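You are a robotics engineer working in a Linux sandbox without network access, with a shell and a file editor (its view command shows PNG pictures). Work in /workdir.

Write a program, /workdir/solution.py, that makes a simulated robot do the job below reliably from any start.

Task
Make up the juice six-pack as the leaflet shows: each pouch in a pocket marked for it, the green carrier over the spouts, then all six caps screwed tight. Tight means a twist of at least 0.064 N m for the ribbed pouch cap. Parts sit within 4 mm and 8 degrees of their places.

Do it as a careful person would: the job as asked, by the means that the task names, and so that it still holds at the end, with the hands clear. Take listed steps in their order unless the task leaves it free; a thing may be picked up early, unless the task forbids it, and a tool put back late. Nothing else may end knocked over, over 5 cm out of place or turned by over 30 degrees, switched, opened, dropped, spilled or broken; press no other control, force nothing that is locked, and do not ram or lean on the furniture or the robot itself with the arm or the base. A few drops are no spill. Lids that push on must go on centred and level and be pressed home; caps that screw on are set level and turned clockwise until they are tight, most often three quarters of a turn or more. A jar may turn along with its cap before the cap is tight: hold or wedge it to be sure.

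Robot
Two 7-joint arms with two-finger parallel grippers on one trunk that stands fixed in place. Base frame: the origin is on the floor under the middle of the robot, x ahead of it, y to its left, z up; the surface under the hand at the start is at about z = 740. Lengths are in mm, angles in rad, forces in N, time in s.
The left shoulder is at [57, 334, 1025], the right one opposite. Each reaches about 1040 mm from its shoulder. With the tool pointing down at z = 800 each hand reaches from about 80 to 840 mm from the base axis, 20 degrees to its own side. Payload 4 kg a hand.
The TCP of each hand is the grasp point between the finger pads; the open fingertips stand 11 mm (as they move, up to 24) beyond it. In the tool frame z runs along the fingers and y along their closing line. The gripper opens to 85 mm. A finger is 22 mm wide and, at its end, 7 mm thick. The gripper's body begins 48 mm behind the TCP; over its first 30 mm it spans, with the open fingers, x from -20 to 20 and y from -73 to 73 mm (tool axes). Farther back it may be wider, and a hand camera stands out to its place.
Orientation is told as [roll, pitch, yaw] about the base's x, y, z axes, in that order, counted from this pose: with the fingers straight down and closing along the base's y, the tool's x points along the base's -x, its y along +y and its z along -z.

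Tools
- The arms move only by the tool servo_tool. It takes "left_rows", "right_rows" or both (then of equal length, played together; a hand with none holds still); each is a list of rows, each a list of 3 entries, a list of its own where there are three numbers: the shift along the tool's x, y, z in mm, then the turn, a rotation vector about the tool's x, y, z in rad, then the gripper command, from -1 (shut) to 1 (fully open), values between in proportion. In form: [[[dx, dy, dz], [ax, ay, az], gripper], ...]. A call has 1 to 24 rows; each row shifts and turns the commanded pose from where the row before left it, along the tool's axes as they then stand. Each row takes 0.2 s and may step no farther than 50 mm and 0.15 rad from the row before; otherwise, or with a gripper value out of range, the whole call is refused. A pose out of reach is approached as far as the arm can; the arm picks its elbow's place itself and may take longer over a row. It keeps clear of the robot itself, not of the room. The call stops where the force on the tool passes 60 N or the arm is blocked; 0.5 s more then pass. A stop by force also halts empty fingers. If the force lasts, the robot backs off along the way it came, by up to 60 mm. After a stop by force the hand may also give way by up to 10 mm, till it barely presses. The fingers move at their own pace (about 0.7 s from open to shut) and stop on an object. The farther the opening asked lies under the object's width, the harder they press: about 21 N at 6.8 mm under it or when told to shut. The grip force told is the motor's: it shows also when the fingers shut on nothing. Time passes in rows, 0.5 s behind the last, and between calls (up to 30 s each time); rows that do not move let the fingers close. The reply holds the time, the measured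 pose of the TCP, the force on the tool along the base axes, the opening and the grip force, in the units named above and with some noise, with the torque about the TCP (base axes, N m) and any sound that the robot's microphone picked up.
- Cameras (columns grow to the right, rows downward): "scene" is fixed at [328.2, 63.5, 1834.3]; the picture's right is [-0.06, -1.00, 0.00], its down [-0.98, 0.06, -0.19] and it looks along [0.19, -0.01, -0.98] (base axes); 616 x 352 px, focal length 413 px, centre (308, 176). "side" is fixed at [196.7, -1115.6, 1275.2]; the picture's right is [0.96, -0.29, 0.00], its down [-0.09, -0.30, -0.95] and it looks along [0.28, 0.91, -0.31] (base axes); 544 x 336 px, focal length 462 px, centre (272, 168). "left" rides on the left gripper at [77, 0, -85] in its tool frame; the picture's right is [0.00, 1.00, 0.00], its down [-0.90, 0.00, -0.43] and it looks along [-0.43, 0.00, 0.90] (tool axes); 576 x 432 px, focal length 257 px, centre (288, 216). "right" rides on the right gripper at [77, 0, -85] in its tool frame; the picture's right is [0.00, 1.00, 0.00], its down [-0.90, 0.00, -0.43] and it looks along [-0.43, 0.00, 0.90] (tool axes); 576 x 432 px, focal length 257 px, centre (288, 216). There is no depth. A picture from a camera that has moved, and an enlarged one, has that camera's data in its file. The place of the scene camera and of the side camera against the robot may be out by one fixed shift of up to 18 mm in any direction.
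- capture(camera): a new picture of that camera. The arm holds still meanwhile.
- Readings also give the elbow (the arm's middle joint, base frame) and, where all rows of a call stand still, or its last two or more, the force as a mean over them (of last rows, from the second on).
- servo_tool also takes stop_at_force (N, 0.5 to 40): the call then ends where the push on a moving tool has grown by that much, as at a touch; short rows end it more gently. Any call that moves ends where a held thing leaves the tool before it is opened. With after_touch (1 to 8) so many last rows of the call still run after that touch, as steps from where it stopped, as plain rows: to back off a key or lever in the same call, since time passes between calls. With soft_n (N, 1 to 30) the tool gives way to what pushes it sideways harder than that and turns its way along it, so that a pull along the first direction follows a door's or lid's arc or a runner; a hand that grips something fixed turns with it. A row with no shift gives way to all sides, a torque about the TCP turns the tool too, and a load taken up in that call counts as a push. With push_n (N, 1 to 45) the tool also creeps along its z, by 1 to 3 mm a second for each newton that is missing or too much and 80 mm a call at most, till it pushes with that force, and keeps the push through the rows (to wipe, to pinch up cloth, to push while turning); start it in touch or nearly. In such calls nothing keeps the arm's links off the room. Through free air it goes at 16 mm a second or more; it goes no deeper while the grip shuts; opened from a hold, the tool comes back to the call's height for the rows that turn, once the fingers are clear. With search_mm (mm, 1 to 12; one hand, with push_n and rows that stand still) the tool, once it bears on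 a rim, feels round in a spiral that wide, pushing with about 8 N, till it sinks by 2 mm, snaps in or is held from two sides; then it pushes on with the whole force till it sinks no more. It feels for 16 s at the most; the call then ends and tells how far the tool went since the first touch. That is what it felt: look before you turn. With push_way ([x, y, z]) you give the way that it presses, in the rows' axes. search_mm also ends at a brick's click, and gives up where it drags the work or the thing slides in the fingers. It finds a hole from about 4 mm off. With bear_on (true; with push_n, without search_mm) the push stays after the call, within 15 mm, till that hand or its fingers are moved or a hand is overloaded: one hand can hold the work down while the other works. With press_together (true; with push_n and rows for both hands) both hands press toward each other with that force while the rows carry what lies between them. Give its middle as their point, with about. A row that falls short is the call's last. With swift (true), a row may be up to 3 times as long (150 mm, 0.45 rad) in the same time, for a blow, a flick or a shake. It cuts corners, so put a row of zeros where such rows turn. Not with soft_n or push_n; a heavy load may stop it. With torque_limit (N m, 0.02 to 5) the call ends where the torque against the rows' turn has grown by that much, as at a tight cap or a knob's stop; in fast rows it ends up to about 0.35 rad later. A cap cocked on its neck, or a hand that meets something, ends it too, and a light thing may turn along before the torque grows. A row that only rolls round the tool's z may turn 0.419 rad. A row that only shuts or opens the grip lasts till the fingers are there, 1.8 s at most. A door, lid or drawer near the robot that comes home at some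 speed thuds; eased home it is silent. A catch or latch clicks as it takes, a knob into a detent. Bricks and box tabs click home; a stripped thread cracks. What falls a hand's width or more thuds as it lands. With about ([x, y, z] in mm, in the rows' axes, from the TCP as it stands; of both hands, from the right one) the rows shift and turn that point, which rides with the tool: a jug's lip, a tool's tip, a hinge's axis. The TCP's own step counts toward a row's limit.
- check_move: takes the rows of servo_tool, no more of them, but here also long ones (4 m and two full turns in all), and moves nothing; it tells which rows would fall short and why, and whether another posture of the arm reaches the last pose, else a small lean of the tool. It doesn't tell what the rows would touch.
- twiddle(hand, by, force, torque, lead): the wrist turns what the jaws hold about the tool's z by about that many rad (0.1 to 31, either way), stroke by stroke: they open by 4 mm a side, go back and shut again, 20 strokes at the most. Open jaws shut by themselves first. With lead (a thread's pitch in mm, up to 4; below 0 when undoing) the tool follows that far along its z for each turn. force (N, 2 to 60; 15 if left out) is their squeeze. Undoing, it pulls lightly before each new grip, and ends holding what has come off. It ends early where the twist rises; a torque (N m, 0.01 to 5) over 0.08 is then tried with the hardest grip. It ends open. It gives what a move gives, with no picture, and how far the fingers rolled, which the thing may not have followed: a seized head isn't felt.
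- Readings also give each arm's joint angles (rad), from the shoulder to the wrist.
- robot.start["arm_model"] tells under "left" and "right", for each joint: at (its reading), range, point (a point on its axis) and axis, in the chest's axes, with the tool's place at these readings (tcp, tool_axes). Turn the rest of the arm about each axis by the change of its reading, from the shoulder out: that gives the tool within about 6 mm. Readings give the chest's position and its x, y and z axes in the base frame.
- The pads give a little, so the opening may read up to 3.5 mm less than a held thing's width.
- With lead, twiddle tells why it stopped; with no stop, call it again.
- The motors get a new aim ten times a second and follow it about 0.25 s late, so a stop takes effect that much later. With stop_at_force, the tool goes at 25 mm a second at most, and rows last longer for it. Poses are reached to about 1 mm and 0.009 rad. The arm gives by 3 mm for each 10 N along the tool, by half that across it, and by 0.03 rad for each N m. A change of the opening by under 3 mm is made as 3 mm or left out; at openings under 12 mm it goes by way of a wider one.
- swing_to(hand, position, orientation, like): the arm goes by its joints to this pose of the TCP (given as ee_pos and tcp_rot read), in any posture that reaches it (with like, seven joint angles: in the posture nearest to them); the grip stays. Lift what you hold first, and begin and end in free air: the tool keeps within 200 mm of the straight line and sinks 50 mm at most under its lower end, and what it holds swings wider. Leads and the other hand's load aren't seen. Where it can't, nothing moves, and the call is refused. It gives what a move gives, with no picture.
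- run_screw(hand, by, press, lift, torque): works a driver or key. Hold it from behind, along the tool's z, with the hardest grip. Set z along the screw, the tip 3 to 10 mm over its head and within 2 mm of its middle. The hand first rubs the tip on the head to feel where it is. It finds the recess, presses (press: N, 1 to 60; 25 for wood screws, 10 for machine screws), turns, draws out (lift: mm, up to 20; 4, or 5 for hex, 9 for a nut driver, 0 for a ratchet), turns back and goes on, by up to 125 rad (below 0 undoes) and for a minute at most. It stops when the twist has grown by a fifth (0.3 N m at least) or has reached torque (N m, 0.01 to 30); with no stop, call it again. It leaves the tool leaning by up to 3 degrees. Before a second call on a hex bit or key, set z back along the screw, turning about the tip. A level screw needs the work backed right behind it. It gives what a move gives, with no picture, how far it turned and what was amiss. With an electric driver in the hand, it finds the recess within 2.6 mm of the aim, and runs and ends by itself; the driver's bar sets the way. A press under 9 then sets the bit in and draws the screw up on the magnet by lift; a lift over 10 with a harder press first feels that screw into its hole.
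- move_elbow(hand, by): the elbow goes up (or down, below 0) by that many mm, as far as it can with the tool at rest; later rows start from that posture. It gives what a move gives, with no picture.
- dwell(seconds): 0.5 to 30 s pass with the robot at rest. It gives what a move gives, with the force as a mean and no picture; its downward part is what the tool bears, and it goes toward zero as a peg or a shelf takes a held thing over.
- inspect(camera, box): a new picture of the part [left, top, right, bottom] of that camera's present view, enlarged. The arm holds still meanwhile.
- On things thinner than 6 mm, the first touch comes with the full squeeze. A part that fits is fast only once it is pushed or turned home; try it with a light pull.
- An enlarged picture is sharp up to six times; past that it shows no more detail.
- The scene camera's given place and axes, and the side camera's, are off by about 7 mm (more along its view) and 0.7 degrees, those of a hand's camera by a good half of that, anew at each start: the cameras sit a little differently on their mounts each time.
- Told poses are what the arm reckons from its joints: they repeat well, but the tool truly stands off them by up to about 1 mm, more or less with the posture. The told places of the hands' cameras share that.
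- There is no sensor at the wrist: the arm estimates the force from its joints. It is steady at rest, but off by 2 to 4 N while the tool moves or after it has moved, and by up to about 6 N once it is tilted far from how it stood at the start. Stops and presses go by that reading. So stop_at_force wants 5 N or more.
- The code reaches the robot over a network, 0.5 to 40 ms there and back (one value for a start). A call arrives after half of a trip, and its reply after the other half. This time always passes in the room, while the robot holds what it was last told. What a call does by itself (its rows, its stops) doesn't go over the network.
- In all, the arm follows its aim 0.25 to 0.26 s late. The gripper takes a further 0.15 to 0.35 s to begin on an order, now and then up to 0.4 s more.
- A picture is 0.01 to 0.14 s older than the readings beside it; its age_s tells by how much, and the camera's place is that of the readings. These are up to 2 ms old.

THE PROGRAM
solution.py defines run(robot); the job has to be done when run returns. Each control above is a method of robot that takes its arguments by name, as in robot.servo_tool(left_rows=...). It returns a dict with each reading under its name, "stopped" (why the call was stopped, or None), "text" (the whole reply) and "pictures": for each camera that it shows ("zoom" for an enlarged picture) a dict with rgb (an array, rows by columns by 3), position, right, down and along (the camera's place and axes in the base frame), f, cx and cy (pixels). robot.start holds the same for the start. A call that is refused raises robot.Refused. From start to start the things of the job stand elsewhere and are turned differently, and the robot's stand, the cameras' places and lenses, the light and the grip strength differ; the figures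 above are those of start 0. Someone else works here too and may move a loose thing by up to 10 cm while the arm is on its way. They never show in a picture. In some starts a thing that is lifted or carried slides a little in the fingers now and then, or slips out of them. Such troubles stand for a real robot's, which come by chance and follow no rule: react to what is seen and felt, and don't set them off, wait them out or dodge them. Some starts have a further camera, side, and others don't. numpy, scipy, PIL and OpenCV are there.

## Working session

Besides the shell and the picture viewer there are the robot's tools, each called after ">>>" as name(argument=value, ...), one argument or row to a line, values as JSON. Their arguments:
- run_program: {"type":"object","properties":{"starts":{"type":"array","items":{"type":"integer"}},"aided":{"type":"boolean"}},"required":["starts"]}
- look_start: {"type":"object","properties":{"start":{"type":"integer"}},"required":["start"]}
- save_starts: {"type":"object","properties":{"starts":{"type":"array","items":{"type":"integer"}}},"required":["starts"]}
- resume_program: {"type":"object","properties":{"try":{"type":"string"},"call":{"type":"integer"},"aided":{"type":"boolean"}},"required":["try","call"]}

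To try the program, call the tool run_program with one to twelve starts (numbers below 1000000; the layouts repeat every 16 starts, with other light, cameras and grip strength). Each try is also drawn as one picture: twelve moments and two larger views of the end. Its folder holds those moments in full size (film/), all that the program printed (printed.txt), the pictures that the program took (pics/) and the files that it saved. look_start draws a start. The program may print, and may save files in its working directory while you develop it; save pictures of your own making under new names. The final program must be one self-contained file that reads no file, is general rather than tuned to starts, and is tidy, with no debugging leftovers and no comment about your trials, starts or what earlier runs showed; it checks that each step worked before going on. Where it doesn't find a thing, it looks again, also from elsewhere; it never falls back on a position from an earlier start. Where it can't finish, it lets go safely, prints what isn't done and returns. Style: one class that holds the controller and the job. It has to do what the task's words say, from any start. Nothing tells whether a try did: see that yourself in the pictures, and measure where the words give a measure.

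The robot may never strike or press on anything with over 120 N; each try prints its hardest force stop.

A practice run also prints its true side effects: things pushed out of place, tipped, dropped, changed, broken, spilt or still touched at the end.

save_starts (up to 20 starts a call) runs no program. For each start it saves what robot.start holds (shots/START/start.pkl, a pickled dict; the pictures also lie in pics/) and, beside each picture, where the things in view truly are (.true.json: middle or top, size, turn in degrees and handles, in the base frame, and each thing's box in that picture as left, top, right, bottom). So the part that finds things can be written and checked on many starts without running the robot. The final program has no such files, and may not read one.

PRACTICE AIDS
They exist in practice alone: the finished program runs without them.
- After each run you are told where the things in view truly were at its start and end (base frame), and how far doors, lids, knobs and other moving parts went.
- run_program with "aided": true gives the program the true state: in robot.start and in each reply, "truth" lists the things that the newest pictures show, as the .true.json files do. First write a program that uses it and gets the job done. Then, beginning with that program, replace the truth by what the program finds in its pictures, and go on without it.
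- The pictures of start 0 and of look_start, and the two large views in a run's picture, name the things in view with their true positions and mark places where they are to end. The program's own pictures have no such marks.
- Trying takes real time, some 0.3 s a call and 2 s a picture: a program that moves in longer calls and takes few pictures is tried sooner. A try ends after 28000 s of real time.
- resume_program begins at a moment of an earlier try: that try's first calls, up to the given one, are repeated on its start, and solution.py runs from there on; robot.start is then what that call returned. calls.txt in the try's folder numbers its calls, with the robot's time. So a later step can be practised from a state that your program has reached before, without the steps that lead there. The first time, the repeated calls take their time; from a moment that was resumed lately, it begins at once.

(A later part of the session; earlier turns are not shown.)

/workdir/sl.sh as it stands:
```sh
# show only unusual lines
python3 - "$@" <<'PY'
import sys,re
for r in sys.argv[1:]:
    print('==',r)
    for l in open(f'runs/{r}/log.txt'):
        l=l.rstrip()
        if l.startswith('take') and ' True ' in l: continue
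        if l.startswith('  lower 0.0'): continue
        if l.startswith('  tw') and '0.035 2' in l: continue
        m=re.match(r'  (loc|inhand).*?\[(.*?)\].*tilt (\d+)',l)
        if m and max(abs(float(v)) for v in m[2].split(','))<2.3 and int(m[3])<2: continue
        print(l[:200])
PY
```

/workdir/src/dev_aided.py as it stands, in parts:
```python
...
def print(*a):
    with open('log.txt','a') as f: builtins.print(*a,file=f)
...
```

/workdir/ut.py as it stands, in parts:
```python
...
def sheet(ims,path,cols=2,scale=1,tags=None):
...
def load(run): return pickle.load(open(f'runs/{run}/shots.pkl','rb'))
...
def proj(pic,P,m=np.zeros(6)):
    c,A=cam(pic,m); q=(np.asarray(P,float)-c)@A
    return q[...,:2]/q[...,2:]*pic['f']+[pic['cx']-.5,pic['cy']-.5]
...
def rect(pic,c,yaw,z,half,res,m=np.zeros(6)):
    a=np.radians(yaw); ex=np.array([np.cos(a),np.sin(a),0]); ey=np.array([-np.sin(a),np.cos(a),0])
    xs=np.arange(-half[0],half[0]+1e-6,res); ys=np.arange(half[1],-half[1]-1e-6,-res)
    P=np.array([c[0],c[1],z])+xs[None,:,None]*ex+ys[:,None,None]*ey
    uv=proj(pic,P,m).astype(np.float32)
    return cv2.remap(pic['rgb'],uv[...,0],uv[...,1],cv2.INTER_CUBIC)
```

```bash
cd /workdir; sh sl.sh $(cd runs; ls -d 016*) | grep -v "^survey 2[0-9]\.\|^The six\|  park" | cut -c1-180; grep -h park runs/016_start13/log.txt
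```

```text
== 016_start10
take kale right [781.0, -303.0] cost 1.5 False 39.5 1.6
survey 56.6 14 elbow 345.0
  inhand 45 carrot r lean 0 d(tool) [0.5, -0.3, 3.9] dz -3.9 yaw -2.2 tilt 0 op 7.3 19.7
  loc 67 cap  [68.0, 2.0, 0.0] 0.0 tilt 0
take cap left [373.0, 339.0] cost 0.0 False 331.2 46.0
survey 344.1 14 elbow 354.0
end 442.0 elbow 355.0
== 016_start11
end 402.8 elbow 405.0
== 016_start12
end 407.4 elbow 412.0
== 016_start13
  inhand 44 carrier l lean 10 d(tool) [0.1, -0.1, -0.7] dz 0.7 yaw 0.0 tilt 4 op 4.8 41.1
  tuck [242.0, 398.0, 1397.8] [242.0, 398.0, 1397.8] 490
  tuck [240.8, 397.0, 1399.0] [240.9, 397.1, 1398.2] 490
end 406.0 elbow 412.9
== 016_start14
end 391.3 elbow 424.1
== 016_start15
  loc 5 cap  [26.0, -43.0, 0.0] 0.0 tilt 1
take cap right [766.0, 24.0] cost 0.6 False 32.3 46.3
survey 49.1 14 elbow 397.9
end 415.9 elbow 403.1
== 016_start3
  inhand 32 carrot r lean 5 d(tool) [0.1, 0.2, 3.2] dz -3.1 yaw -3.1 tilt 0 op 6.8 39.5
  lower 5.4 [-1.5, -0.4, 1.1] stopped in row 2 (left hand): the force
  lower 10.9 [0.2, 1.6, 2.7] stopped in row 3 (left hand): the force
end 391.5 elbow 437.1
== 016_start4
end 387.0 elbow 420.0
== 016_start5
  loc 60 cap  [-48.0, -17.0, 0.0] 0.0 tilt 0
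take cap left [516.0, 332.0] cost 0.3 False 302.6 46.5
survey 315.2 14 elbow 402.2
end 410.5 elbow 402.2
== 016_start7
end 423.4 elbow 415.2
== 016_start8
end 397.4 elbow 472.0
== 016_start9
end 404.0 elbow 345.9
  park left 0.0 8.1 [-0.099, 0.19, -0.091, 1.52, 0.017, 1.431, 0.009] None
  park right 8.1 17.1 [-0.592, 0.278, -0.028, 1.401, 0.007, 1.463, 0.562] None
```

```bash
cd /workdir && grep left runs/015_start2/arm.txt | awk '$2>200 && $2<212' | cut -c1-60; grep right runs/016_start10/arm.txt | awk '$2>30 && $2<44'| cut -c1-60; grep -h "  tw" runs/016*/log.txt | cut -c1-30 | paste -sd' ' | fold -w 200; grep -h "inhand.*kale" runs/016*/log.txt | awk '{print $NF}' | paste -sd' '| cut -c1-400
cat > ds.py <<'EOF'
import pickle,glob,numpy as np,cv2
from ut import sheet
RUNS=sorted(glob.glob('runs/01[456]_*'))
def shots(run,tag=None,kind=None):
    for f in sorted(glob.glob(run+'/sh/[0-9]*.pkl')):
        s=pickle.load(open(f,'rb')); s['n']=int(f[-7:-4]); s['run']=run
        k=s['thing'] if s['thing'] is not None else s['held']
        s['kind']=s['things'][k][0] if k is not None else None
        if (tag is None or s['tag']==tag) and (kind is None or s['kind'] in kind): yield s
def one(run,n): return next(s for s in shots(run) if s['n']==n)
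EOF
python3 -c "
from ds import *
S=list(shots('runs/016_start10'))
sel=[s for s in S if s['n'] in (1,2,3,4,12,13,14,15,16,17,30,31,32,33,34,35)]
sheet([s['pic']['rgb'] for s in sel],'v/a.png',4,0.72,[f\"{s['n']} {s['tag']}\" for s in sel])
"
```

```text
left 200.3 696.4 225.9 812.2 0.004 0.005 -3.109 419.0 313.9 
left 201.0 696.6 225.7 813.1 0.004 0.005 -3.109 418.2 314.0 
left 203.8 697.1 226.0 773.0 0.002 -0.003 -3.109 430.0 311.9
left 204.6 696.3 227.4 773.1 0.002 -0.002 -3.109 430.1 313.1
left 205.9 696.9 226.9 772.6 0.002 -0.002 -3.109 429.9 312.1
left 207.2 696.6 227.0 813.5 0.004 -0.002 -3.109 420.1 316.9
left 208.7 696.2 226.9 914.8 0.004 -0.002 -3.109 397.9 315.1
left 210.0 696.3 227.0 915.0 0.004 -0.002 -3.109 397.9 315.1
left 211.3 696.3 227.1 955.0 0.004 0.0 -3.108 393.9 312.0 12
right 32.5 774.4 -306.3 918.8 -0.003 0.433 -2.569 370.0 -430
right 33.3 774.1 -306.0 918.8 -0.003 0.433 -2.569 370.0 -430
right 36.0 774.9 -306.5 878.4 -0.004 0.431 -2.569 380.1 -434
right 36.8 774.8 -306.6 878.4 -0.003 0.433 -2.569 380.1 -434
right 38.1 774.8 -306.7 878.3 -0.003 0.433 -2.569 380.1 -434
right 39.5 775.0 -306.3 918.9 -0.003 0.433 -2.569 370.0 -429
right 40.8 775.1 -306.3 917.8 -0.003 0.433 -2.569 370.0 -429
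right 42.2 774.7 -306.4 958.5 -0.003 0.433 -2.569 362.0 -425
right 43.1 774.3 -306.4 999.5 -0.003 0.433 -2.569 354.9 -419
  tw 10.1 0.16 0.035 2 the twi   tw 5.0 0.11 0.035 2 the twis   tw 0.3 0.13 0.035 2 the twis   tw 15.0 0.16 0.035 2 the twi   tw 10.1 0.12 0.035 2 the twi   tw 5.2 0.15 0.035 2 the twis   tw 5.0 0.14 
0.035 2 the twis   tw 10.0 0.14 0.035 2 the twi   tw 0.2 0.1 0.035 2 the twist   tw 5.0 0.12 0.035 2 the twis   tw 0.1 0.1 0.035 2 the twist   tw 10.0 0.16 0.035 2 the twi
20.2 19.7 19.5 43.3 43.8 43.8 25.8 24.5 24.9 43.3 43.4 43.3 29.8 30.3 29.7 44.1 43.8 43.5 39.2 39.5 39.9 21.1 20.8 20.5 43.2 43.2 43.2 37.6 37.1 37.9 26.6 26.8 27.0 26.7 26.7 26.9
```

View /workdir/v/a.png

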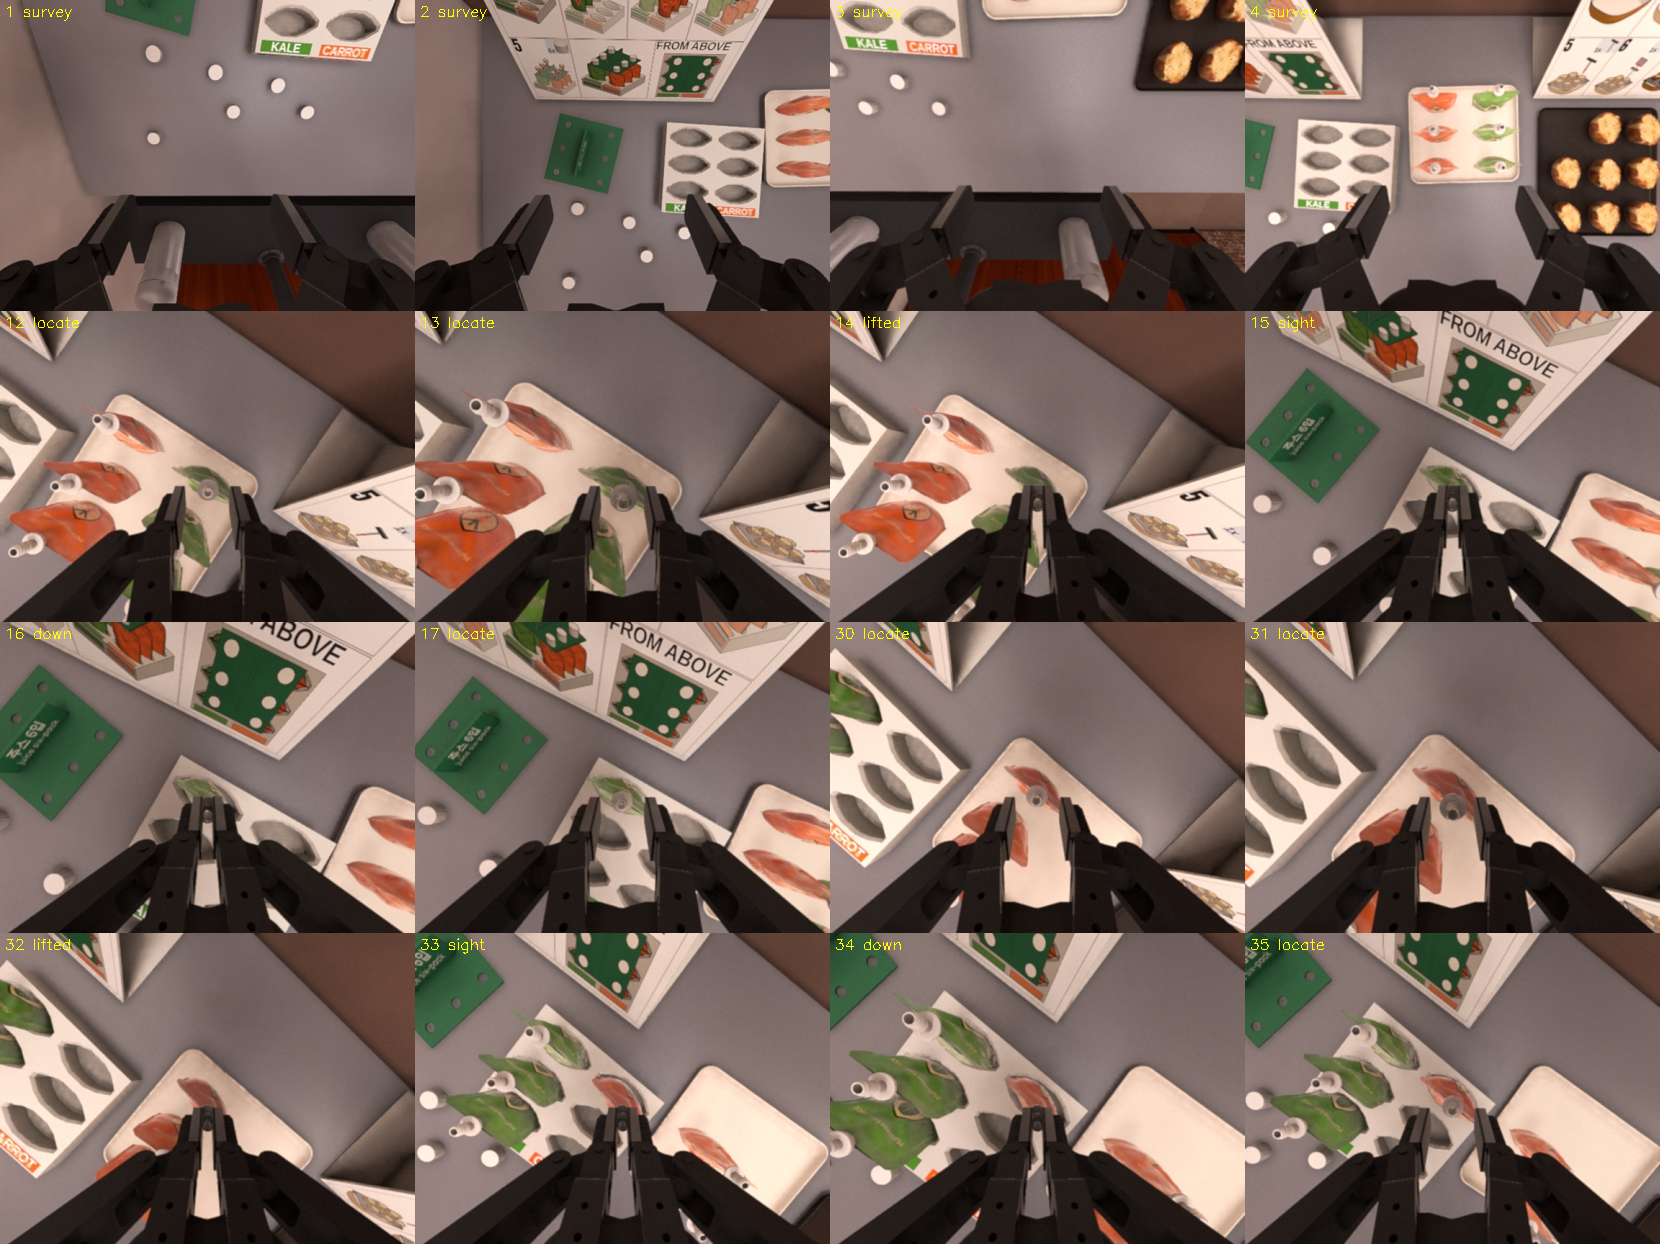

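```bash
cd /workdir && python3 -c "
from ds import *
import ut
rng=np.random.default_rng(0)
ims=[];tags=[]
for run in RUNS[::2]:
    S=[s for s in shots(run,'locate',('kale','carrot'))]
    if not S: continue
    for k in (0,1,2,9,10,11,15,16):
        s=S[k]; P=s['things'][s['thing']][1][:3,3]+[0,0,115]; u,v=ut.proj(s['pic'],P).astype(int)
        ims.append(s['pic']['rgb'][v-48:v+48,u-48:u+48]); tags.append(f\"{run[9:]} {s['n']} l{np.degrees(np.arccos(-s['tool'][2,2])):.0f}\")
sheet(ims,'v/a.png',8,2,tags)
"
```

```text
(no output)
```

View /workdir/v/a.png

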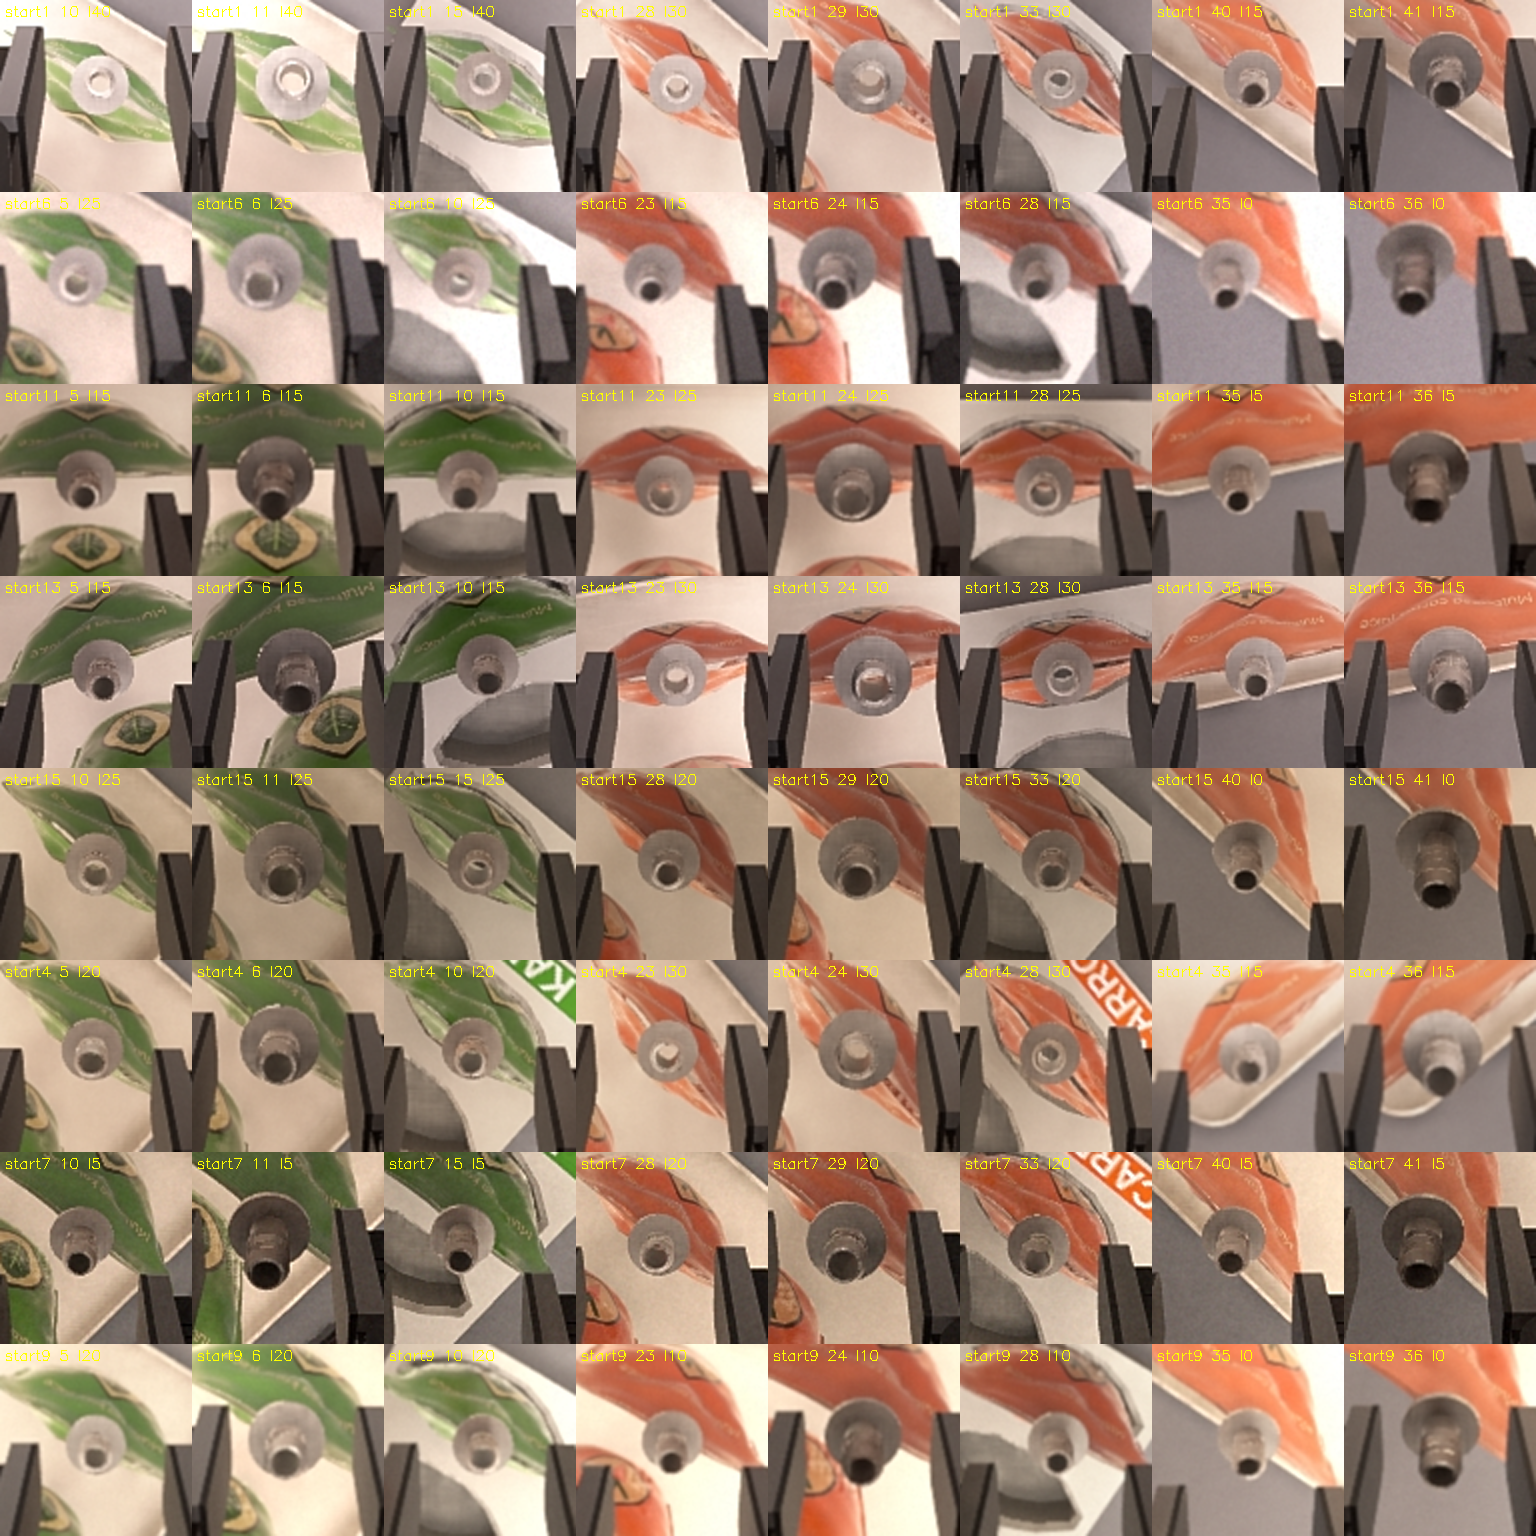

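```bash
cd /workdir && python3 -c "
from ds import *
import ut
S=ut.load('003_start0'); print([(s['tag'],s['cam']) for s in S])
mL=np.load('mL.npy')
s=[s for s in S if s['tag']=='jig0' and s['cam']=='left'][0]
a=ut.rect(s['pic'],(639,88),-83,784,(120,110),0.25,mL).copy()
for x in range(-100,101,20):
  for y in range(-100,101,20): cv2.circle(a,(int((x+120)*4),int((110-y)*4)),1,(255,0,0),-1)
s=[s for s in S if s['tag'].startswith('car')][0]
b=ut.rect(s['pic'],(676,333),-89,743,(90,110),0.25,mL).copy()
for x in range(-80,81,20):
  for y in range(-100,101,20): cv2.circle(b,(int((x+90)*4),int((110-y)*4)),1,(255,0,0),-1)
cv2.imwrite('v/a.png',np.hstack([a,b])[...,::-1])
"
```

```text
[('f85', 'left'), ('f0', 'left'), ('f-1', 'left'), ('f1', 'left'), ('jig0', 'left'), ('jig60', 'left'), ('jig120', 'left'), ('jig180', 'left'), ('car180', 'left'), ('car120', 'left'), ('car60', 'left'), ('car0', 'left'), ('carlow', 'left'), ('jiglow', 'left'), ('tray0', 'right'), ('tray-60', 'right'), ('tray-120', 'right'), ('tray-180', 'right'), ('near', 'right'), ('nearz', 'right'), ('near2', 'right'), ('near2z', 'right')]
```

View /workdir/v/a.png

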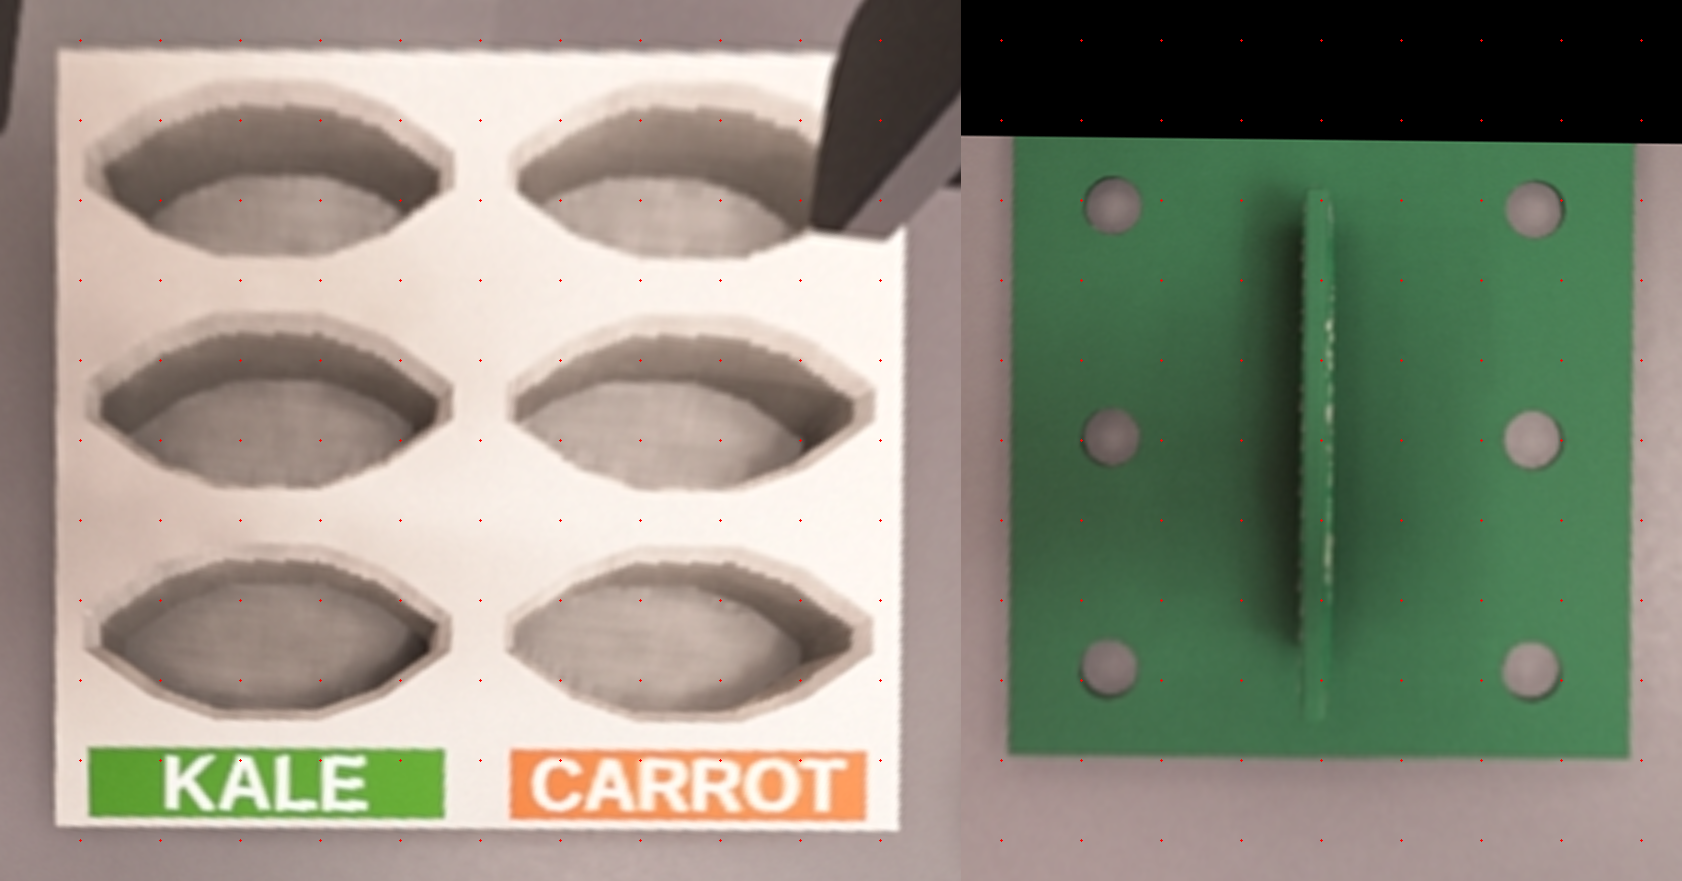

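```bash
cd /workdir && python3 -c "
from ds import *
ims=[];tags=[]
for run in ('runs/014_start1','runs/016_start13','runs/016_start7'):
    S=[s for s in shots(run) if s['kind'] in('carrier','cap') and s['n']>30]
    for k in (1,3,5,6,7,9,11,12):
        s=S[k]; ims.append(s['pic']['rgb'][90:400,100:476]); tags.append(f\"{run[9:]} {s['n']} {s['tag']} l{np.degrees(np.arccos(-s['tool'][2,2])):.0f}\")
sheet(ims,'v/a.png',4,1,tags)
"
```

```text
(no output)
```

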